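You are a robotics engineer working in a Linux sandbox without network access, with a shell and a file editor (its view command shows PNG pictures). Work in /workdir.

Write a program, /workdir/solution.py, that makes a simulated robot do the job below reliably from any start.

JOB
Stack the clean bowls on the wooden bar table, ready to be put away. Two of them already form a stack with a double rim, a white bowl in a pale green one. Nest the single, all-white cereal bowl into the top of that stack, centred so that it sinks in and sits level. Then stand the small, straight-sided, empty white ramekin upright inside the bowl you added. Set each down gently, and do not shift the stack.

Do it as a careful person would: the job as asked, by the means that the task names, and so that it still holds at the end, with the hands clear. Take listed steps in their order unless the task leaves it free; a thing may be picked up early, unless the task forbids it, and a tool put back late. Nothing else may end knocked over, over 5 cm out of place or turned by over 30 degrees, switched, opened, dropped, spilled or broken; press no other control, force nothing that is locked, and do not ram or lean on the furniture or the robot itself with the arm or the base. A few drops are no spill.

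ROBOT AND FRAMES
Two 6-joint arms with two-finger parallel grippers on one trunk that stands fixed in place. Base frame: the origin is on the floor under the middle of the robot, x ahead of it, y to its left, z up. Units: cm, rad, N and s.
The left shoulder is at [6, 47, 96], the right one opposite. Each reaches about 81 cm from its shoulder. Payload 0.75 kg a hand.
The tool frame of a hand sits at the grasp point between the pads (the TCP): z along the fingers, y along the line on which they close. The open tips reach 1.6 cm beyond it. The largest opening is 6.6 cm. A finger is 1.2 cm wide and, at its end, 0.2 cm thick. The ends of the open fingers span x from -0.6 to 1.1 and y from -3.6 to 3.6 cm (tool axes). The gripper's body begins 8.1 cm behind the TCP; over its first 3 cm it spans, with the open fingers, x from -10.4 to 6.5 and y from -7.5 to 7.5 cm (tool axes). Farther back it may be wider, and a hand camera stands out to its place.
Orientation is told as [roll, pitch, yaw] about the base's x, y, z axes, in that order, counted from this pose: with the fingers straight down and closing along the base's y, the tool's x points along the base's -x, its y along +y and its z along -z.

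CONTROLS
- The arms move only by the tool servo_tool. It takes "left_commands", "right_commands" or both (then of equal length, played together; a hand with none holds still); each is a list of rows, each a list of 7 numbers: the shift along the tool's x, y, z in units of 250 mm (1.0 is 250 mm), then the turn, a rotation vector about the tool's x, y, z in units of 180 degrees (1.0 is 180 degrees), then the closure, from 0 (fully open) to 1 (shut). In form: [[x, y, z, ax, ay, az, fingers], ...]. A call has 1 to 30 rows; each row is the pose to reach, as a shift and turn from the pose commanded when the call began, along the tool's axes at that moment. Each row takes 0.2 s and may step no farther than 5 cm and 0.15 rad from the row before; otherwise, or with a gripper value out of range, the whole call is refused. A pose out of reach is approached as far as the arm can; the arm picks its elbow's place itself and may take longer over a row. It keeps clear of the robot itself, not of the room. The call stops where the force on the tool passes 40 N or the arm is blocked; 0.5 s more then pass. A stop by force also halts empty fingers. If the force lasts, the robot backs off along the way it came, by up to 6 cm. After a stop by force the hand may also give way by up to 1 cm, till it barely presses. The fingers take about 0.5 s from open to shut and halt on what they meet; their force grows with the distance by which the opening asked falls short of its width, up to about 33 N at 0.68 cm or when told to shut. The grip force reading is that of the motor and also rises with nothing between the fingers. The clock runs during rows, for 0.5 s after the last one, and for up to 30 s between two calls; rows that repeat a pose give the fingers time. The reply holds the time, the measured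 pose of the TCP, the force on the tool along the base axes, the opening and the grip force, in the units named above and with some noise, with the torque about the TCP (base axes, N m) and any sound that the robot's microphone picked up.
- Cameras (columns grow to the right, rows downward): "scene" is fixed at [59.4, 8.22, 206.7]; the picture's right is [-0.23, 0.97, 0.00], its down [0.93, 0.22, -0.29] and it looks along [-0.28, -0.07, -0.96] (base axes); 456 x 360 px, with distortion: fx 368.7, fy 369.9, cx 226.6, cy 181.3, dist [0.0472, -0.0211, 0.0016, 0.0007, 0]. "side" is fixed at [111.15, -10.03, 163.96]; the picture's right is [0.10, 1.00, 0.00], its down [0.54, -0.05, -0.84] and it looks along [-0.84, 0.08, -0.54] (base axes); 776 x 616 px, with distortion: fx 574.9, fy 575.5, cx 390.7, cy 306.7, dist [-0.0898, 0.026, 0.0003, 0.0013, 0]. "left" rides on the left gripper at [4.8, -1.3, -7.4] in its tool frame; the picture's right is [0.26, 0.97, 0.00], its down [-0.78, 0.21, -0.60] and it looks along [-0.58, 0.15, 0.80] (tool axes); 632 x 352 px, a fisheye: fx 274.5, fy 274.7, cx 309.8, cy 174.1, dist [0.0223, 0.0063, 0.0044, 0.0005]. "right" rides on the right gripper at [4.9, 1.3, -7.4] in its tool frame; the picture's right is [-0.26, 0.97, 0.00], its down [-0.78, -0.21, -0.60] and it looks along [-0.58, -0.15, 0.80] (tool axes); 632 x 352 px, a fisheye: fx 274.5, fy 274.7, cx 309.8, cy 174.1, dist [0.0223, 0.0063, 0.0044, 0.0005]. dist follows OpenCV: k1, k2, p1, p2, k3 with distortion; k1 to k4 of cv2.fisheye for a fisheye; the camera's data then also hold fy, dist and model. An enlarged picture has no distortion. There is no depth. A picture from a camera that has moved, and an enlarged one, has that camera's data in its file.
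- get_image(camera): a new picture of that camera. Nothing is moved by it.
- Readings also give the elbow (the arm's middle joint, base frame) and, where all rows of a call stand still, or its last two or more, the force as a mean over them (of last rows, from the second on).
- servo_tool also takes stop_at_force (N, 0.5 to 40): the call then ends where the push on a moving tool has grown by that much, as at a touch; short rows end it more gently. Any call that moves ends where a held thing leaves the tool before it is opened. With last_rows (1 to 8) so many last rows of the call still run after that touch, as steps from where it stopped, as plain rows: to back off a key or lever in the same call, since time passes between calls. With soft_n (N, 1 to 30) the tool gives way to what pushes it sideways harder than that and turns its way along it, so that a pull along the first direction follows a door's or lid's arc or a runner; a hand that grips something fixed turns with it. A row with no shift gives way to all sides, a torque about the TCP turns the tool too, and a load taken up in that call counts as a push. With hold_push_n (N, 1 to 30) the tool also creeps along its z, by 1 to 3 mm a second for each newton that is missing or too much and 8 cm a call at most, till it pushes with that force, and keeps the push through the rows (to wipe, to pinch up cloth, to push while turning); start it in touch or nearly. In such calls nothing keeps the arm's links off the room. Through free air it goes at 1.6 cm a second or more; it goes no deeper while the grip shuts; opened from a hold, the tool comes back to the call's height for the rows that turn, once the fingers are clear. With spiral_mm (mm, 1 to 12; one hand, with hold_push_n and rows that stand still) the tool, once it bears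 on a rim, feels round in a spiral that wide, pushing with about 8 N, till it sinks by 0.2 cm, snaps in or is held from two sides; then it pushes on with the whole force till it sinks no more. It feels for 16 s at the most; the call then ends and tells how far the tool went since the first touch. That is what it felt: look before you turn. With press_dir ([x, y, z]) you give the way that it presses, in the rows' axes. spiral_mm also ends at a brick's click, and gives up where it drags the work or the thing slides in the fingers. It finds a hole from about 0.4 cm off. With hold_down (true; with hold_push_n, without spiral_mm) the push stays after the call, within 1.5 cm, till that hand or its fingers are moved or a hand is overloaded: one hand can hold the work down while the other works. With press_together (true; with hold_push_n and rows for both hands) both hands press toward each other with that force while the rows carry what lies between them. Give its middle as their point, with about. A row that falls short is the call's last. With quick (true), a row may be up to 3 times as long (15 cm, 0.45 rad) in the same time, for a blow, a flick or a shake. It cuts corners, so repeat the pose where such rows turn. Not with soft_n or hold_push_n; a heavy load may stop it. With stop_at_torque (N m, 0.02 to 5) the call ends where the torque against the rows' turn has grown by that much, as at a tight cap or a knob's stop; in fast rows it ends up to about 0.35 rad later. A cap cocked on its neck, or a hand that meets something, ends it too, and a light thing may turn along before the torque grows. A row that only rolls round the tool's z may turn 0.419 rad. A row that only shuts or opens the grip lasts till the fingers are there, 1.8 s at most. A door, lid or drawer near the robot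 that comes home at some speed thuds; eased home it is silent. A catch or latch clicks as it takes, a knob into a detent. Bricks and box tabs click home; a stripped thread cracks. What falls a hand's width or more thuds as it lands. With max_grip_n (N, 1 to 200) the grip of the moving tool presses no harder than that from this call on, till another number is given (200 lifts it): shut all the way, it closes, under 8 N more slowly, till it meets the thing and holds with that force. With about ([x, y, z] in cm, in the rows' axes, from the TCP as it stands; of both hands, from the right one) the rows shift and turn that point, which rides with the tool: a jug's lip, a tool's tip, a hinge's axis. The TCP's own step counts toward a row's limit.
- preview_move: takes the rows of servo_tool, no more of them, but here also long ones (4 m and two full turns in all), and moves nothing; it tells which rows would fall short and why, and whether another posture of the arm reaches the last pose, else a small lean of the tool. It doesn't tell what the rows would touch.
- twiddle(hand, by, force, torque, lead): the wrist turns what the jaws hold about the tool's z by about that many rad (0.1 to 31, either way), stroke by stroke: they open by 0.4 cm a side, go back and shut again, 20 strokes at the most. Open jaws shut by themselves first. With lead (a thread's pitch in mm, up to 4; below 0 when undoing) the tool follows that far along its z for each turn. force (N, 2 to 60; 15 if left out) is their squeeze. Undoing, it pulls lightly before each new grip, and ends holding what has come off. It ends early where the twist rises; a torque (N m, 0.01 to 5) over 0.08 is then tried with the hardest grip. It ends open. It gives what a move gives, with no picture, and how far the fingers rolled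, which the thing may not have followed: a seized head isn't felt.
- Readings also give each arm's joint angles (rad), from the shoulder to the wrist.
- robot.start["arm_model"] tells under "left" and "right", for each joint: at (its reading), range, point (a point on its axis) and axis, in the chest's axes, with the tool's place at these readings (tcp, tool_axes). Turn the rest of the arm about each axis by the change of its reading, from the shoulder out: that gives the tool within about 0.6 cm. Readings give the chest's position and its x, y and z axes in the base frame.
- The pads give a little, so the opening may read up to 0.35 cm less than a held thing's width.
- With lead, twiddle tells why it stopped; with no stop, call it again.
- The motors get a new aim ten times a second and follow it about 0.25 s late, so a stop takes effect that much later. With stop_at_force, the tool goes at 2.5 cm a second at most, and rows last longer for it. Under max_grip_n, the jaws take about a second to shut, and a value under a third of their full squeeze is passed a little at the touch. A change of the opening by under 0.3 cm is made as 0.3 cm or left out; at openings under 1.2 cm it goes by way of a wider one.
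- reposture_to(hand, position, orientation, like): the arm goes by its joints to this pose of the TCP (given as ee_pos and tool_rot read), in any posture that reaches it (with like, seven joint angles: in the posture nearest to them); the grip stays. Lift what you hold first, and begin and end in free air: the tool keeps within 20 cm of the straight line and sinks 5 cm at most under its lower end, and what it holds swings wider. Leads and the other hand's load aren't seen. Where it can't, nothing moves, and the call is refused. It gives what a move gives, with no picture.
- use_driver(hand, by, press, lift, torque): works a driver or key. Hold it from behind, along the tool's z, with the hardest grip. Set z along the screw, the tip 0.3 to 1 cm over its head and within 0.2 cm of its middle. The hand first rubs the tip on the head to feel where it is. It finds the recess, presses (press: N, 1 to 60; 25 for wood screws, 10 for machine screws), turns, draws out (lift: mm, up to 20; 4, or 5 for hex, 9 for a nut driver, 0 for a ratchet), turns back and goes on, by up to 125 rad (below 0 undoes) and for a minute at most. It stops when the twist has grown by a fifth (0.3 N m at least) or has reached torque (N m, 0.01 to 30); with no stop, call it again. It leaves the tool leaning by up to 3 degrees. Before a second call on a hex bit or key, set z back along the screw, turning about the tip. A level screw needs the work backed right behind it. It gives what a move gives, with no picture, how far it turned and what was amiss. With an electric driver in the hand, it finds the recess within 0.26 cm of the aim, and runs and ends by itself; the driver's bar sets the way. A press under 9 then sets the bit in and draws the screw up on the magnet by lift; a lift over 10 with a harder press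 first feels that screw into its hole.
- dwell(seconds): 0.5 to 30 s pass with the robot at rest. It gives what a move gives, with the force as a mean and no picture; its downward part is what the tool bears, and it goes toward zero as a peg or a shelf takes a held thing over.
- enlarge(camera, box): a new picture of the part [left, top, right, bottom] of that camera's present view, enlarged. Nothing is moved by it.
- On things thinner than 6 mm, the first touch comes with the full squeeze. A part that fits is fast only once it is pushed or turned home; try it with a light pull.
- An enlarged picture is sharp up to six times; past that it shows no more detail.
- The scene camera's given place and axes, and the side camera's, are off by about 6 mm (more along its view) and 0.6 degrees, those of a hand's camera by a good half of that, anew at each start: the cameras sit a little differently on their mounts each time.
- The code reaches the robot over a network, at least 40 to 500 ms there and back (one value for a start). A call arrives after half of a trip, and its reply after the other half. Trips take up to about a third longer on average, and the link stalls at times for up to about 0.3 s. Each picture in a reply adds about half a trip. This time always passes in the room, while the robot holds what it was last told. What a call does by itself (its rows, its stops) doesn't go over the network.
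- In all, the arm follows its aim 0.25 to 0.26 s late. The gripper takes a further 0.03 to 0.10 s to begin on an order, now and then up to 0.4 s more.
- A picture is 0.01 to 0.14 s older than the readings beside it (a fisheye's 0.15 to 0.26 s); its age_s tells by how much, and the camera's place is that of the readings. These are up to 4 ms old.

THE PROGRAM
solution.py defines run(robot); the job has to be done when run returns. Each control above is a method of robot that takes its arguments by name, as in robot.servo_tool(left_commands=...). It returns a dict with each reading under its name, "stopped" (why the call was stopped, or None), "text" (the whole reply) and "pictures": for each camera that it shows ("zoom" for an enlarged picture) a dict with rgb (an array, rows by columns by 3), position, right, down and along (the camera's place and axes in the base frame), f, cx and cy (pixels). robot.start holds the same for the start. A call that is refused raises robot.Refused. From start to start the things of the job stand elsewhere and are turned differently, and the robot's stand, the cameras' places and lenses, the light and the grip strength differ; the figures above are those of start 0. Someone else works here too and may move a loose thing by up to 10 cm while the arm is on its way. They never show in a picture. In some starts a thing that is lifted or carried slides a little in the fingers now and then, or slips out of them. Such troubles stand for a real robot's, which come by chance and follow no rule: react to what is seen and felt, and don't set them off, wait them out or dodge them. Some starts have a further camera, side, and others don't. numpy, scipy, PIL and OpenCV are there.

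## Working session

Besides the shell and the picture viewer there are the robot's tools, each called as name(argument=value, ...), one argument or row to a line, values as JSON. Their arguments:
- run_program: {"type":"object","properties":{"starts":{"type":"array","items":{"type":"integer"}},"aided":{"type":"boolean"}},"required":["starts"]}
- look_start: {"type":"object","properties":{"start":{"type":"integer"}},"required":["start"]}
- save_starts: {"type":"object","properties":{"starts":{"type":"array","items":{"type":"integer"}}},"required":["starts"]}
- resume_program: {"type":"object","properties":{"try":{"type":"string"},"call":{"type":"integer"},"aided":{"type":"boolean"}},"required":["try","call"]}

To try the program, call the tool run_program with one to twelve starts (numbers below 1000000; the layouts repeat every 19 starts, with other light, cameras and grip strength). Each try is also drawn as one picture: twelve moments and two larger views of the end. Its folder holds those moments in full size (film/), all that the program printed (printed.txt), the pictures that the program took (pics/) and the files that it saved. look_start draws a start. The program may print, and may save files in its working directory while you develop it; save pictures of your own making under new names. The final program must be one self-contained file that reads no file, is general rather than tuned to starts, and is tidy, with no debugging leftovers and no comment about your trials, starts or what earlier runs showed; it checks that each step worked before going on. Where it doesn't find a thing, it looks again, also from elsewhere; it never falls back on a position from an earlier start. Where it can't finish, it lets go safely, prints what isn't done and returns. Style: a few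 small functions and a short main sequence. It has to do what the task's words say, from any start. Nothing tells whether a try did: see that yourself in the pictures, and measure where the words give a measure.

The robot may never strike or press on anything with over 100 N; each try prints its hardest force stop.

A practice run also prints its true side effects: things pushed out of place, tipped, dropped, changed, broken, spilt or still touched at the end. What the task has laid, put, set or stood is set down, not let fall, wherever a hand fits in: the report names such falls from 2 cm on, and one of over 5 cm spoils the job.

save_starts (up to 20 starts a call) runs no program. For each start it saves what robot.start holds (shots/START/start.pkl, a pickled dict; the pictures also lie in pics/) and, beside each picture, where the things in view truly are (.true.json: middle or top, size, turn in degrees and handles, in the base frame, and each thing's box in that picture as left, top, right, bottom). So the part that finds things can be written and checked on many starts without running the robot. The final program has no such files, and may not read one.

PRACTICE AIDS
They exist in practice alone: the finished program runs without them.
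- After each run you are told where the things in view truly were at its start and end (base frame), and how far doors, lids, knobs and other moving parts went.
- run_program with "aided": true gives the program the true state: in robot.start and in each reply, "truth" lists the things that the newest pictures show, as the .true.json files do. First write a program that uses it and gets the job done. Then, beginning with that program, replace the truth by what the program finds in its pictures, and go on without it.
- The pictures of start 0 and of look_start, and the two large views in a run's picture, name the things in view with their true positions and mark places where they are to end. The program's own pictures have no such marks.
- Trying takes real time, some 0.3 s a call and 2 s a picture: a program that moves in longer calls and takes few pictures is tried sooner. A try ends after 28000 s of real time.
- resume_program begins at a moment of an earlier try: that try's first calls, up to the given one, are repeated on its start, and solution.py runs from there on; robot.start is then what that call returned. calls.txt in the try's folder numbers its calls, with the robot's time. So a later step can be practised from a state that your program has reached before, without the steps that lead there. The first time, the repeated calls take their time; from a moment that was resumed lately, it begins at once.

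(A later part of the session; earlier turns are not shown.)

resume_program(
  try="004_start0",
  call=32,
  aided=true,
)

```text
start 0: the program ran to its end; ended at 81 s after 16 calls; force stops 0; side effects: none; picture: runs/007_start0/film.png
truly, at the start (base frame, cm): cereal bowl middle [45.0, -3.0, 103.1], turned 90.0 degrees; pantry bowl top [51.0, 17.0, 100.5], turned 90.0 degrees; ramekin middle [33.8, 18.4, 102.1], turned -4.0 degrees; sage bowl middle [51.0, 17.0, 104.0], turned 90.0 degrees; cereal bowl middle [51.0, 17.0, 103.1], turned 90.0 degrees
truly, at the end (base frame, cm): cereal bowl middle [51.3, 16.7, 105.1], turned 129.0 degrees; pantry bowl top [51.3, 16.7, 100.5], turned 93.0 degrees; ramekin middle [33.8, 18.4, 102.1], turned -4.0 degrees; sage bowl middle [51.3, 16.7, 104.1], turned 93.0 degrees; cereal bowl middle [51.3, 16.7, 103.1], turned 93.0 degrees
start z 109.53 F [2.1, -1.1, 2.6] bowl [51.0, 16.9, 106.6] 105.0 1 sage [51.0, 17.0, 104.0] 90.0 0 
turned z 109.74 F [-12.8, 12.4, -12.5] bowl [50.5, 16.9, 106.1] 130.0 4 sage [51.0, 17.0, 104.0] 90.0 0 
turned z 110.18 F [-14.1, 12.1, -13.0] bowl [50.9, 16.9, 106.5] 131.0 4 sage [51.0, 17.0, 104.0] 90.0 0 
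  nudge z 110.18 F [-3.6, 2.1, -1.0] bowl [51.0, 16.9, 106.6] 131.0 4 sage [51.0, 17.0, 104.0] 90.0 0 
  nudge z 109.93 F [2.0, -2.6, 3.6] bowl [51.1, 16.8, 106.3] 131.0 4 sage [51.0, 17.0, 104.0] 90.0 0 
  nudge z 109.74 F [2.0, -2.9, 4.6] bowl [51.1, 16.8, 106.2] 131.0 4 sage [51.0, 17.0, 104.0] 90.0 0 
  nudge z 109.39 F [4.5, -4.0, 6.0] bowl [51.1, 16.7, 105.8] 131.0 4 sage [51.1, 17.0, 104.1] 90.0 1 
  nudge z 109.23 F [3.0, -4.0, 5.2] bowl [51.1, 16.7, 105.7] 131.0 3 sage [51.1, 16.9, 104.2] 91.0 1 
  nudge z 108.93 F [4.3, -5.0, 6.4] bowl [51.2, 16.7, 105.5] 131.0 3 sage [51.1, 16.8, 104.2] 93.0 2 
  nudge z 108.73 F [6.3, -7.8, 10.0] bowl [51.2, 16.6, 105.4] 131.0 2 sage [51.2, 16.8, 104.1] 93.0 1 
  nudge z 108.62 F [6.7, -6.5, 11.3] bowl [51.2, 16.6, 105.4] 131.0 2 sage [51.2, 16.7, 104.1] 93.0 0 
open 0.7 0.67 z 108.55 F [1.4, -2.8, 5.5] bowl [51.3, 16.7, 105.1] 129.0 0 sage [51.3, 16.7, 104.1] 93.0 0 
open 1.1 1.06 z 108.54 F [-2.1, -0.3, 2.3] bowl [51.3, 16.7, 105.1] 129.0 0 sage [51.3, 16.7, 104.1] 93.0 0 
open 1.5 1.49 z 108.52 F [0.9, -0.4, 1.7] bowl [51.3, 16.7, 105.1] 129.0 0 sage [51.3, 16.7, 104.1] 93.0 0 
out z 111.41 F [-2.6, 4.2, -7.8] bowl [51.3, 16.7, 105.1] 129.0 0 sage [51.3, 16.7, 104.1] 93.0 0
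```

```bash
cd /workdir/dev; cat vision.py
```

```text
"""Nest the single cereal bowl in the stack of two, then stand the ramekin inside it.

Every vessel is located by fitting a circle of known size to its rim. The left hand works and
steers its grasps by its own camera; the right hand's camera and the fixed ones guide the
setting down. Lengths are in cm, angles in rad, places in the base frame.
"""
from collections import namedtuple

import cv2
import numpy as np
from scipy.optimize import least_squares
from scipy.spatial.transform import Rotation

UP = np.array([0.0, 0.0, 1.0])
TABLE = 100.0

# edges: radii of the rim's edges, negative where the brighter side is the outer one.
Vessel = namedtuple("Vessel", "name edges height")
BOWL = Vessel("bowl", (7.35,), 6.2)
STACK = Vessel("stack", (7.35, 6.98), 7.1)
RAMEKIN = Vessel("ramekin", (4.29, -3.87), 4.25)
Rim = namedtuple("Rim", "centre normal")

# Corners of an open finger's outline in the tool frame, as the hand's camera sees it.
FINGER = np.array([[-0.73, 3.36, -1.4], [-0.18, 3.36, 1.6], [0.8, 3.36, 1.6],
                   [0.8, 3.56, 1.6], [1.46, 4.67, -1.4]])


# ---------------------------------------------------------------- geometry

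def unit(v):
    return v / np.linalg.norm(v, axis=-1, keepdims=True)


def turn(rotvec):
    return Rotation.from_rotvec(rotvec).as_matrix()


def turn_between(a, b):
    """The smallest rotation that takes direction a to direction b."""
    return Rotation.align_vectors([b], [a])[0].as_matrix()


def tilt(rim):
    return np.arccos(np.clip(rim.normal[2], -1, 1))


def gap(a, b):
    """Distance between two places, seen from above."""
    return np.linalg.norm((a - b)[:2])


# ---------------------------------------------------------------- seeing

class View:
    """A picture with its camera. An outline is an array of short strokes (pairs of points)
    that run with the brighter side on their left."""

    def __init__(self, picture):
        self.lens = picture
        self.position = np.array(picture["position"], float)
        self.axes = np.array([picture[k] for k in ("right", "down", "along")], float)
        self.grey = picture["rgb"].astype(np.float32) @ np.float32([0.25, 0.25, 0.5])

    def pixels(self, points):
        x, y, z = np.moveaxis((points - self.position) @ self.axes.T, -1, 0)
        k, r = self.lens.get("dist"), np.hypot(x, y) + 1e-9
        if self.lens.get("model") == "fisheye":
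            angle = np.arctan2(r, z)
            stretch = angle * np.polyval([*k[::-1], 1], angle ** 2) / r
            x, y = x * stretch, y * stretch
        else:
            x, y = x / np.maximum(z, 1), y / np.maximum(z, 1)
            if k is not None:
                r2 = np.minimum(x * x + y * y, 1.5)
                stretch = 1 + k[0] * r2 + k[1] * r2 ** 2 + 2 * (k[2] * y + k[3] * x)
                x, y = x * stretch + k[3] * r2, y * stretch + k[2] * r2
        f = self.lens["f"]
        return np.stack([f * x + self.lens["cx"], self.lens.get("fy", f) * y + self.lens["cy"]], -1)

    def scale(self, point):
        """Pixels per cm at that point."""
        return self.lens["f"] / np.linalg.norm(point - self.position)

    def trace(self, outline):
        """The strokes' pixels, their directions toward the brighter side, and their lengths."""
        ends = self.pixels(outline)
        along = ends[..., 1, :] - ends[..., 0, :] + 1e-9
        return ends[..., 0, :], unit(along)[..., ::-1] * [1, -1], np.linalg.norm(along, axis=-1)

    def contrast(self, pixels, bright, blur):
        """The step in brightness at these pixels, toward bright and across it."""
        soft = cv2.GaussianBlur(self.grey, (0, 0), blur)
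        slope = np.dstack(np.gradient(soft)[::-1]) * 2.5 * blur
        step = cv2.remap(slope, pixels.astype(np.float32), None, cv2.INTER_CUBIC)
        return (step * bright).sum(-1), (step[..., ::-1] * bright * [1, -1]).sum(-1)

    def match(self, outlines, blur, faint=10):
        """How well each outline lies on edges, from 0 to 1."""
        pixels, bright, length = self.trace(outlines)
        step, across = self.contrast(pixels, bright, max(blur, 0.8))
        clear = np.maximum(step - abs(across), 0) / (np.hypot(step, across) + faint)
        return np.average(clear, -1, np.sqrt(length))

    def edges(self, outline, reach):
        """The edge beside each stroke: its pixel, its direction and whether there is one."""
        pixels, bright, _ = self.trace(outline)
        line = pixels[:, None] + np.linspace(-reach, reach, 41)[:, None] * bright[:, None]
        step, across = self.contrast(line, bright[:, None], 1.0)
        peak = np.arange(len(line)), step.argmax(1)
        there = (peak[1] % 40 > 0) & (step[peak] > 4) & (step[peak] > 2 * abs(across[peak]))
        return line[peak], bright, there


def fit_outline(views, outline, origin, shift, lean):
    """Move an outline (given from origin) onto the views' edges, by up to about shift along
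    each axis and lean about the level ones. Gives the shift, the turn and the share that fits."""
    limit = np.r_[np.ones(3) * shift, lean, lean] + 1e-6

    def placed(moves, strokes):
        turns = turn(np.c_[moves[:, 3:], np.zeros(len(moves))])
        points = strokes.reshape(-1, 3) @ turns.transpose(0, 2, 1) + origin + moves[:, None, :3]
        return points.reshape(len(moves), -1, 2, 3)

    random = np.random.default_rng(0)
    moves = random.uniform(-limit, limit, (4000, 5))
    blur = np.clip(limit.max() / 6, 0.12, 0.8)
    while blur > 0.03:
        outlines = placed(moves, outline[::3])
        score = np.mean([v.match(outlines, blur * v.scale(origin)) for v in views], 0)
        best = moves[np.argsort(0.01 * ((moves / limit) ** 2).sum(1) - score)[:30]]
        step = np.minimum(limit / 2, blur * np.array([1, 1, 1, 0.12, 0.12]))
        moves = np.vstack([best, best.repeat(40, 0) + random.normal(0, step, (1200, 5))])
        blur *= 0.7

    def misses(move):
        strokes = placed(move[None], outline)[0]
        return np.concatenate([((v.pixels(strokes[:, 0]) - pixel) * bright).sum(1)[there]
                               for v, (pixel, bright, there) in zip(views, found)])

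    move = best[0]
    for reach in (3, 3, 2.5, 2, 2, 2):
        found = [v.edges(placed(move[None], outline)[0], reach) for v in views]
        weight = 1 / np.hypot(1, misses(move) * 3 / reach)
        move = least_squares(lambda m: np.r_[weight * misses(m), m / limit], move, x_scale=limit).x
    share = (abs(misses(move)) < 1.2).sum() / (len(outline) * len(views))
    return move[:3], turn([*move[3:], 0]), share


def rim_outline(edges, count=120):
    angle = np.linspace(0, 2 * np.pi, count, endpoint=False)[:, None]
    rings = [(abs(r), angle + [0, np.sign(r) * 0.002]) for r in edges]
    return np.vstack([r * np.stack([np.cos(a), np.sin(a), 0 * a], -1) for r, a in rings])


def fit_rim(views, vessel, guess, shift, lean):
    """The vessel's rim near the guess, and the share of it that the views bear out."""
    outline = rim_outline(vessel.edges) @ turn_between(UP, guess.normal).T
    moved, turned, share = fit_outline(views, outline, guess.centre, shift, lean)
    return Rim(guess.centre + moved, turned @ guess.normal), share


def finger_outline():
    strokes = np.array([[a + t * (b - a), a + (t + 0.01) * (b - a)]
                        for a, b in (FINGER[[0, 1]], FINGER[[1, 2]], FINGER[[3, 4]])
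                        for t in np.linspace(0.15, 0.85, 21)])
    return np.vstack([strokes, strokes[:, ::-1] * [1, -1, 1]])


def circles(view, vessel, count):
    """The likeliest places of such a rim on the table before the robot."""
    grid = np.mgrid[18:76:0.5, -40:46:0.5].reshape(2, -1).T
    places = np.c_[grid, np.full(len(grid), TABLE + vessel.height)]
    outlines = places[:, None, None] + rim_outline(vessel.edges[:1], 36)
    score = view.match(outlines, 0.3 * view.scale(places.mean(0)), faint=30)
    best = []
    for _ in range(count):
        best.append(places[score.argmax()])
        score[np.linalg.norm(places - best[-1], axis=1) < vessel.edges[0]] = -1
    return best
```

```bash
cd /workdir/dev; cat motion.py; echo ------; cat wrap.py
```

```text
# ---------------------------------------------------------------- moving

class Trouble(Exception):
    pass


class Arm:
    def __init__(self, robot, side):
        self.robot, self.side = robot, side
        self.shoulder = np.add(robot.start["chest position"], robot.start["arm_model"][side]["point"][1])
        self.closure = 0.0
        self.mount = np.zeros(3)
        self.read(robot.start)
        self.home = self.position, self.axes

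    def read(self, reply):
        self.position = np.array(reply[self.side + "_ee_pos"], float)
        self.axes = Rotation.from_euler("xyz", reply[self.side + "_tool_rot"]).as_matrix() * [-1, 1, -1]
        self.width = reply[self.side + "_width"]

    def play(self, rows):
        reply = self.robot.servo_tool(**{self.side + "_commands": np.array(rows, float).tolist()})
        self.read(reply)
        if reply["stopped"]:
            raise Trouble(reply["stopped"])

    def move(self, position, axes=None, pace=2.5):
        shift = self.axes.T @ (position - self.position)
        spin = Rotation.from_matrix(self.axes.T @ (self.axes if axes is None else axes)).as_rotvec()
        count = int(min(29, 2 + max(np.linalg.norm(shift) / pace, np.linalg.norm(spin) / 0.09)))
        parts = (1 - np.cos(np.pi * np.r_[1:count + 1, count] / count)) / 2
        self.play([[*shift * part / 25, *spin * part / np.pi, self.closure] for part in parts])

    def jaws(self, *widths):
        closures = np.clip(1 - np.array(widths) / 6.6, 0, 1)
        self.closure = closures[-1]
        self.play([[0] * 6 + [c] for c in closures])

    def view(self):
        view = View(self.robot.get_image(camera=self.side)["pictures"][self.side])
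        view.position += self.axes @ self.mount
        return view

    def calibrate(self):
        shift, _, share = fit_outline([self.view()], finger_outline() @ self.axes.T, self.position, 1.3, 0)
        if share > 0.7:
            self.mount -= self.axes.T @ shift
        print("   mount", self.mount, share)
        return share > 0.7

    def stretch(self, position, axes):
        return np.linalg.norm(position - HAND * axes[:, 2] - self.shoulder)

    def lift_needed(self, position, axes):
        return next((a for a in np.arange(0, 0.55, 0.02) if self.stretch(position, axes @ turn([a, 0, 0])) < REACH), 0.55)


Grip = namedtuple("Grip", "radius slope lean depth")
GRIPS = {BOWL: Grip(7.2, np.radians(25), 0.0, 1.3), RAMEKIN: Grip(4.08, 0.0, np.radians(40), 1.6)}
HAND = 20.0
REACH = 57.0
HAND_CORNERS = np.array([[0.3, 3.6, 1.6], [0, 5.2, -2], [0, 6.8, -5], [-3, 7.5, -8.1], [3, 7.5, -8.1],
                         [-10.4, 2.2, -8.1], [6.5, 2.5, -7.4]])


def grip_pose(arm, vessel, rim, swing=0.0, extra=0.0):
    grip = GRIPS[vessel]
    aside = 0.9 * np.arctan2(HAND * np.sin(grip.lean), grip.radius)
    out = turn(UP * (aside + swing)) @ unit((arm.shoulder - rim.centre) * [1, 1, 0])
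    lying = turn_between(UP, rim.normal)
    axes = lying @ np.column_stack([np.cross(UP, out), out, -UP]) @ turn([grip.slope + extra, 0, 0]) @ turn([0, grip.lean, 0])
    return rim.centre + lying @ out * grip.radius + axes @ [-0.3, 0, grip.depth - 1.6], axes


def choose_grip(arm, vessel, rim, others):
    choices = []
    for swing in np.radians(np.arange(-60, 11 if vessel is RAMEKIN else 61, 10)):
        extra = arm.lift_needed(*grip_pose(arm, vessel, rim, swing))
        position, axes = grip_pose(arm, vessel, rim, swing, extra)
        corners = position + np.vstack([HAND_CORNERS, HAND_CORNERS * [1, -1, 1]]) @ axes.T
        room = min(max(gap(c, other.centre) - kind.edges[0], c[2] - other.centre[2])
                   for c in corners for kind, other in others.items())
        choices.append((0.3 * abs(swing) + extra + max(0, 2.5 - room), swing, extra, room))
    print("   choice", min(choices))
    return min(choices)[1:3]


def zoom(robot, camera, view, centre, radius=10.0):
    height, width = view.grey.shape
    middle, half = view.pixels(centre), radius * view.scale(centre)
    box = np.clip([middle - half, middle + half], 0, [width, height]).round().astype(int)
    return View(robot.enlarge(camera=camera, box=box.ravel().tolist())["pictures"]["zoom"])


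def survey(robot, wanted, known):
    found = dict(known)
    for camera in [c for c in ("scene", "side") if c in robot.start["pictures"]]:
        view = View(robot.get_image(camera=camera)["pictures"][camera])
        for shape, kinds in ((BOWL, {BOWL, STACK}), (RAMEKIN, {RAMEKIN})):
            for place in circles(view, shape, 4):
                if not kinds & wanted - set(found) or any(gap(place, rim.centre) < 9 for rim in found.values()):
                    continue
                close = [zoom(robot, camera, view, place, shape.edges[0] + 3)]
                rim, share = fit_rim(close, shape, Rim(place, UP), 2.0, 0.02)
                if share < 0.5:
                    continue
                kind = shape
                if shape is BOWL:
                    double, share = fit_rim(close, STACK, Rim(place, UP), 2.0, 0.02)
                    kind, rim = (STACK, double) if share > 0.6 else (BOWL, rim)
                found.setdefault(kind, Rim(rim.centre, UP))
        if wanted <= set(found):
            return found
    raise Trouble("not found")


class Watch:
    def __init__(self, robot, vessel, rim):
        self.robot, self.cameras = robot, {}
        for camera in [c for c in robot.start["pictures"] if c != "left"]:
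            view = View(robot.get_image(camera=camera)["pictures"][camera])
            seen = rim
            if camera == "right":
                seen, _ = fit_rim([view], vessel, rim, 8, 0.13)
            seen, share = fit_rim([zoom(robot, camera, view, seen.centre)], vessel, seen, 3, 0.06 if camera == "right" else 0.01)
            if share > 0.5:
                level = turn_between(seen.normal, UP)
                offset = rim.centre - level @ seen.centre
                self.cameras[camera] = view, level, offset

    def views(self, centre, radius):
        views = []
        for camera, (whole, level, offset) in self.cameras.items():
            view = zoom(self.robot, camera, whole, level.T @ (centre - offset), radius)
            view.position, view.axes = level @ view.position + offset, view.axes @ level.T
            views.append(view)
        return views


def post(arm, target):
    position = np.array([30.0, -40.0, 128.0])
    out = unit((position - target) * [1, 1, 0])
    axes = np.column_stack([out, np.cross(out, UP), -UP]) @ turn([0, -np.radians(32), 0])
    arm.move(position, axes, pace=3)


def park(arm):
    arm.move(arm.position - 4 * arm.axes[:, 2], pace=1)
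    arm.move(np.r_[(arm.position + 8 * unit(arm.shoulder - arm.position))[:2], max(118, arm.position[2])], pace=2)
    arm.jaws(6.6)
    arm.move(*arm.home, pace=3)


def pick(arm, vessel, things):
    rim = things[vessel]
    choice = choose_grip(arm, vessel, rim, {k: r for k, r in things.items() if k is not vessel})
    position, axes = grip_pose(arm, vessel, rim, *choice)
    position = position - 10 * axes[:, 2]
    position[2] = TABLE + 17
    arm.move(position, axes, pace=3)
    arm.calibrate()
    rim, share = fit_rim([arm.view()], vessel, rim, 5, 0.15)
    for back in (3.5, 0, 0, 0, 0):
        if share < 0.3:
            raise Trouble("lost")
        position, axes = grip_pose(arm, vessel, rim, *choice)
        miss = axes.T @ (position - arm.position)
        print("   miss", miss, np.degrees(Rotation.from_matrix(axes.T @ arm.axes).as_rotvec()))
        if np.all(abs(miss) < [0.35, 0.35, 0.15]):
            break
        arm.move(position - back * axes[:, 2], axes, pace=1.5)
        rim, share = fit_rim([arm.view()], vessel, rim, 1.8, 0.06)
    arm.jaws(3, 2, 1.2, 0, 0)
    arm.move(arm.position + 2.0 * UP, pace=0.6)
    return in_hand(arm, vessel)


def in_hand(arm, vessel):
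    upright = Rim(np.zeros(3), UP)
    position, axes = grip_pose(arm, vessel, upright)
    guess = Rim(arm.position - arm.axes @ axes.T @ position, arm.axes @ axes.T @ UP)
    rim, share = fit_rim([arm.view()], vessel, guess, 1.5, 0.2)
    held = Rim(arm.axes.T @ (rim.centre - arm.position), arm.axes.T @ rim.normal)
    print("   held", *held, "nominal", -axes.T @ position, axes.T @ UP, share)
    return held


def carry(arm, vessel, held, watch, target, seat):
    over = target + UP * (vessel.height + 2.0)
    centre = arm.position + arm.axes @ held.centre
    _, axes = grip_pose(arm, vessel, Rim(over, UP))
    axes = turn_between(axes @ held.normal, UP) @ axes
    beside = over + min(gap(centre, over), 14.5) * unit((centre - over) * [1, 1, 0])
    position = beside - axes @ held.centre
    arm.move(position, axes @ turn([arm.lift_needed(position, axes), 0, 0]), pace=1.5)
    arm.move(over - axes @ held.centre, axes, pace=1.5)
    rim, share = fit_rim(watch.views(over, 12), vessel, Rim(over, UP), 3.5, 0.15)
    for height in [over[2] - target[2] - 1.5] + seat:
        goal = target + UP * height
        axes = turn_between(rim.normal, UP) @ arm.axes
        arm.move(arm.position + (arm.axes - axes) @ held.centre + goal - rim.centre, axes, pace=1.0)
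        rim, share = fit_rim(watch.views(goal, vessel.edges[0] + 3), vessel, Rim(goal, UP), 1.2, 0.06)
        print("   at", height, rim.centre - goal, rim.normal)
    held = in_hand(arm, vessel)
    arm.jaws(0.3, 0.7, 1.1, 1.5)
    fit_rim(watch.views(goal, vessel.edges[0] + 3), vessel, Rim(goal, UP), 1.2, 0.06)
    arm.move(arm.position - 3 * arm.axes[:, 2] + UP, pace=0.8)
    park(arm)
    rim, share = fit_rim(watch.views(goal, vessel.edges[0] + 3), vessel, Rim(goal, UP), 1.2, 0.06)
    print("   end", rim.centre - target, rim.normal)
    return rim


def run(robot):
    left, right = Arm(robot, "left"), Arm(robot, "right")
    things = survey(robot, {BOWL, STACK, RAMEKIN}, {})
    stack = things[STACK].centre
    post(right, stack)
    watch = Watch(robot, STACK, Rim(stack, UP))
    for vessel, seat in ((BOWL, [4.5, 2.8, 2.0, 1.5]), (RAMEKIN, [3.0, 1.5, 0.8])):
        for attempt in range(4):
            try:
                if attempt or vessel is RAMEKIN:
                    things = survey(robot, {vessel}, {k: r for k, r in things.items() if k is not vessel})
                held = pick(left, vessel, things)
                things[vessel] = carry(left, vessel, held, watch, stack, seat)
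                stack = things[vessel].centre
                break
            except Trouble as trouble:
                print("TROUBLE", trouble)
                park(left)
------


# ======== debugging wrapper
import pickle as _pk, traceback as _tb, inspect as _ins
np.set_printoptions(precision=2, suppress=True, linewidth=200)
_LOG = []; _STATE = {'truth': None, 'n': 0}
_NOSIDE = False
class _Proxy:
    def __init__(s, robot):
        s._r = robot; s.start = dict(robot.start); s.Refused = robot.Refused
        if _NOSIDE: s.start['pictures'] = {k: v for k, v in s.start['pictures'].items() if k != 'side'}
    def __getattr__(s, name):
        f = getattr(s._r, name)
        def call(**kw):
            r = f(**kw); _STATE['n'] += 1
            if r.get('truth'): _STATE['truth'] = r['truth']
            for p in r.get('pictures', {}).values(): p['call'] = _STATE['n']; p['cam'] = kw.get('camera'); p['truth'] = r.get('truth')
            if name == 'servo_tool':
                h = 'left' if 'left_commands' in kw else 'right'; rows = kw[h + '_commands']
                print(f"#{_STATE['n']} t{r['time']} {h[0]} n{len(rows)} d{np.array(rows[-1][:3])*25} p{r[h+'_ee_pos']} F{np.linalg.norm(r[h+'_ft_force']):.0f} w{r[h+'_width']} g{r[h+'_finger_force']}", r['stopped'] or '', *[l for l in r['text'].split('\n') if 'sound' in l or 'hear' in l or 'short' in l])
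            _LOG.append(('call', name, kw, {k: v for k, v in r.items() if k != 'pictures'}))
            return r
        return call
def _true(vessel, views):
    for v in views[::-1]:
        for th in v.lens.get('truth') or []:
            if th['name'] == {'bowl': 'cereal bowl', 'stack': 'sage bowl', 'ramekin': 'ramekin'}[vessel.name]: return th
_fit_rim = fit_rim
def fit_rim(views, vessel, guess, shift, lean):
    rim, share = _fit_rim(views, vessel, guess, shift, lean)
    th = _true(vessel, views); mid = rim.centre - rim.normal * (2.12 if vessel.name == 'ramekin' else 3.1)
    who = _ins.stack()[1].function
    print(f"  fit[{who}] {vessel.name} {[(v.lens.get('cam'), v.lens.get('call')) for v in views]} c{rim.centre} n{rim.normal[:2]} share {share:.2f}",
          f"| true {th['centre']} tilt {th['tilt']} yaw {th['yaw']} err {mid - th['centre']}" if th else '')
    _LOG.append(('fit', who, vessel.name, [({**v.lens, 'rgb': cv2.imencode('.png', v.lens['rgb'])[1]}, v.position.copy(), v.axes.copy()) for v in views], tuple(guess), shift, lean, tuple(rim), share, th))
    return rim, share
_run = run
def run(robot):
    try: _run(_Proxy(robot))
    except Exception: _tb.print_exc(); print(_tb.format_exc())
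    finally: _pk.dump(_LOG, open('log.pkl', 'wb'))
```

```bash
cd /workdir/dev; cat exp_yaw.py; cat dbg.py; cat mont.py; ls ../runs; ls
```

```text
import numpy as np, cv2, pickle, time
from scipy.spatial.transform import Rotation as Rot
np.set_printoptions(precision=2, suppress=True, linewidth=160)
R0=np.diag([-1.,1,-1])
UP=np.array([0,0,1.])
def unit(v): v=np.asarray(v,float); return v/np.linalg.norm(v)
def pose(r,h): return np.array(r[h+'_ee_pos'],float), Rot.from_euler('xyz',r[h+'_tool_rot']).as_matrix()@R0
LOG=[]
def log(tag,r):
    LOG.append((tag,r)); return r
def dump():
    pickle.dump(LOG,open('log.pkl','wb'))
class Arm:
    def __init__(s,robot,h):
        s.robot=robot; s.h=h; s.r=robot.start; s.grip=1-robot.start[h+'_width']/6.6; s.grip=min(1,max(0,s.grip))
    @property
    def p(s): return pose(s.r,s.h)[0]
    @property
    def R(s): return pose(s.r,s.h)[1]
    def rows(s,rows,tag='',**kw):
        t=time.time()
        s.r=log(tag,s.robot.servo_tool(**{s.h+'_commands':[list(map(float,x)) for x in rows]},**kw))
        r=s.r;h=s.h
        print(tag,'t',r['time'],'p',r[h+'_ee_pos'],'rot',r[h+'_tool_rot'],'F',r[h+'_ft_force'],'T',r[h+'_wrist_torque'],'w',r[h+'_width'],r[h+'_finger_force'],'stop',r['stopped'],list(r.get('pictures',{})))
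        return s.r
    def go(s,p,R=None,step=3.0,tag='go',hold=1,**kw):
        p0,Rc=pose(s.r,s.h)
        if R is None: R=Rc
        d=Rc.T@(np.asarray(p,float)-p0); w=Rot.from_matrix(Rc.T@R).as_rotvec()
        n=int(min(30-hold,max(1,np.ceil(np.linalg.norm(d)/step),np.ceil(np.linalg.norm(w)/0.12))))
        rows=[list(d*k/n/25)+list(w*k/n/np.pi)+[s.grip] for k in range(1,n+1)]
        rows+=[rows[-1]]*hold
        r=s.rows(rows,tag,**kw)
        print('   err',s.p-p, np.degrees(Rot.from_matrix(s.R@R.T).as_rotvec()))
        return r
    def jaws(s,g,n=2,**kw):
        s.grip=g
        return s.rows([[0]*6+[g]]*n,'jaws',**kw)
def rimframe(az,tilt,flip=1):
    # az: unit horizontal vector from bowl centre to grasp point
    z=-az*np.sin(tilt)-UP*np.cos(tilt)
    y=flip*(az*np.cos(tilt)-UP*np.sin(tilt))
    return np.column_stack([np.cross(y,z),y,z])
def project(cam,P):
    P=np.asarray(P,float)
    q=(P-cam['position'])@np.array([cam['right'],cam['down'],cam['along']]).T
    x,y,z=q[...,0],q[...,1],q[...,2]
    k=cam.get('dist'); m=cam.get('model')
    if m=='fisheye':
        r=np.hypot(x,y)+1e-9; t=np.arctan2(r,z)
        s=t*(1+k[0]*t**2+k[1]*t**4+k[2]*t**6+k[3]*t**8)/r
        a,b=x*s,y*s
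    else:
        a,b=x/z,y/z
        if k is not None:
            r2=a*a+b*b; s=1+k[0]*r2+k[1]*r2**2+k[4]*r2**3
            a,b=a*s+2*k[2]*a*b+k[3]*(r2+2*a*a), b*s+k[2]*(r2+2*b*b)+2*k[3]*a*b
    return np.stack([cam['f']*a+cam['cx'],cam.get('fy',cam['f'])*b+cam['cy']],-1)
def zoom(robot,name,c,rad,tag='zoom'):
    cam=robot.start['pictures'][name]
    u=project(cam,c); s=rad*cam['f']/np.linalg.norm(cam['position']-c)
    H,W=cam['rgb'].shape[:2]
    box=[int(max(0,u[0]-s)),int(max(0,u[1]-s)),int(min(W,u[0]+s)),int(min(H,u[1]+s))]
    return log(tag+'_'+name,robot.enlarge(camera=name,box=box))
def truth(r):
    T={}
    th=r['truth']
    if isinstance(th,dict): th=th.get('things',th)
    return th
def run(robot):
    class A(Arm):
        def __init__(s): s.robot=robot; s.h='left'; s.r=robot.start; s.grip=1.0
        def rows(s,rows,tag='',**kw):
            s.r=robot.servo_tool(left_commands=[list(map(float,x)) for x in rows],**kw); return s.r
        def go(s,p,R=None,n=4):
            p0,Rc=pose(s.r,s.h); R=Rc if R is None else R
            d=Rc.T@(np.asarray(p,float)-p0); w=Rot.from_matrix(Rc.T@R).as_rotvec()
            f=(1-np.cos(np.pi*np.r_[1:n+1,n]/n))/2
            return s.rows([list(d*k/25)+list(w*k/np.pi)+[1] for k in f])
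    L=A()
    def T():
        r=L.r
        if not r.get('truth'): r=robot.get_image(camera='side')
        t=r['truth']; return t[0],[x for x in t if x['name']=='sage bowl'][0]
    def show(tag):
        b,s=T(); print(tag,'z',round(L.p[2],2),'F',L.r['left_ft_force'],'bowl',b['centre'],b['yaw'],b['tilt'],'sage',s['centre'],s['yaw'],s['tilt'],L.r['stopped'] or '')
    robot.get_image(camera='side'); L.go(L.p); show('start')
    for it in range(2):
        b,s=T(); c=np.array(b['centre'])
        Q=Rot.from_rotvec(UP*np.radians(YAW-b['yaw'])).as_matrix()
        off=L.R@[0.95,-6.44,3.0]
        L.go(L.p+off-Q@off+[51,17,107-.5*it]-c,Q@L.R,n=10); show('turned')
    for k in range(8):
        z=T()[0]['centre'][2]
        L.go(L.p-[0,0,.25],n=2); show('  nudge')
        if k>1 and z-T()[0]['centre'][2]<.05: break
    for w in(.7,1.1,1.5):
        L.rows([[0]*6+[1-w/6.6]]); show(f'open {w} {L.r["left_width"]}')
    L.rows([[0,0,-k/25,0,0,0,1-1.5/6.6] for k in(.3,1,2,3,4)]); show('out')
import pickle, json, time, sys, numpy as np, cv2
np.set_printoptions(precision=2, suppress=True, linewidth=170)
from mont import mont
def draw(view,outline,im=None,col=(0,255,0),r=12):
    im=view.lens['rgb'].copy() if im is None else im
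    for u in view.pixels(outline[:,0]):
        if abs(u).max()<5000: cv2.circle(im,(int(u[0]*16),int(u[1]*16)),r,col,-1,cv2.LINE_AA,4)
    return im
def true_start(i):
    T={}
    for c in('scene','side','left','right'):
        try: t=json.load(open(f'/workdir/shots/{i}/pics/000_{c}.true.json'))['things']
        except FileNotFoundError: continue
        for th in t:
            if th['name']=='pantry bowl': T['stack']=np.array(th['top'])+[0,0,6.6]
            if th['name']=='ramekin': T['ramekin']=np.array(th['centre'])+[0,0,2.15]
        for th in t:
            if th['name']=='cereal bowl' and 'bowl' not in T: T['bowl']=np.array(th['centre'])+[0,0,3.1]
    return T
import sys
from PIL import Image
def mont(files,out,cols=3,w=600):
    ims=[Image.open(f).convert('RGB') if isinstance(f,str) else Image.fromarray(f) for f in files]
    ims=[i.resize((w,int(i.height*w/i.width)),Image.LANCZOS) for i in ims]
    rows=[ims[i:i+cols] for i in range(0,len(ims),cols)]
    H=sum(max(i.height for i in r) for r in rows)
    o=Image.new('RGB',(w*cols,H)); y=0
    for r in rows:
        for k,i in enumerate(r): o.paste(i,(k*w,y))
        y+=max(i.height for i in r)
    o.save(out)
if __name__=='__main__':
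    mont(sys.argv[4:],sys.argv[1],int(sys.argv[2]),int(sys.argv[3]))
002_start0
003_start0
004_start0
005_start0
006_start0
007_start0
cal.py
dbg.py
exp1.py
exp_yaw.py
geo1.py
lib0.py
mont.py
motion.py
reach.py
t1.py
t2.py
tips0.py
tips1.py
vision.py
wrap.py
```

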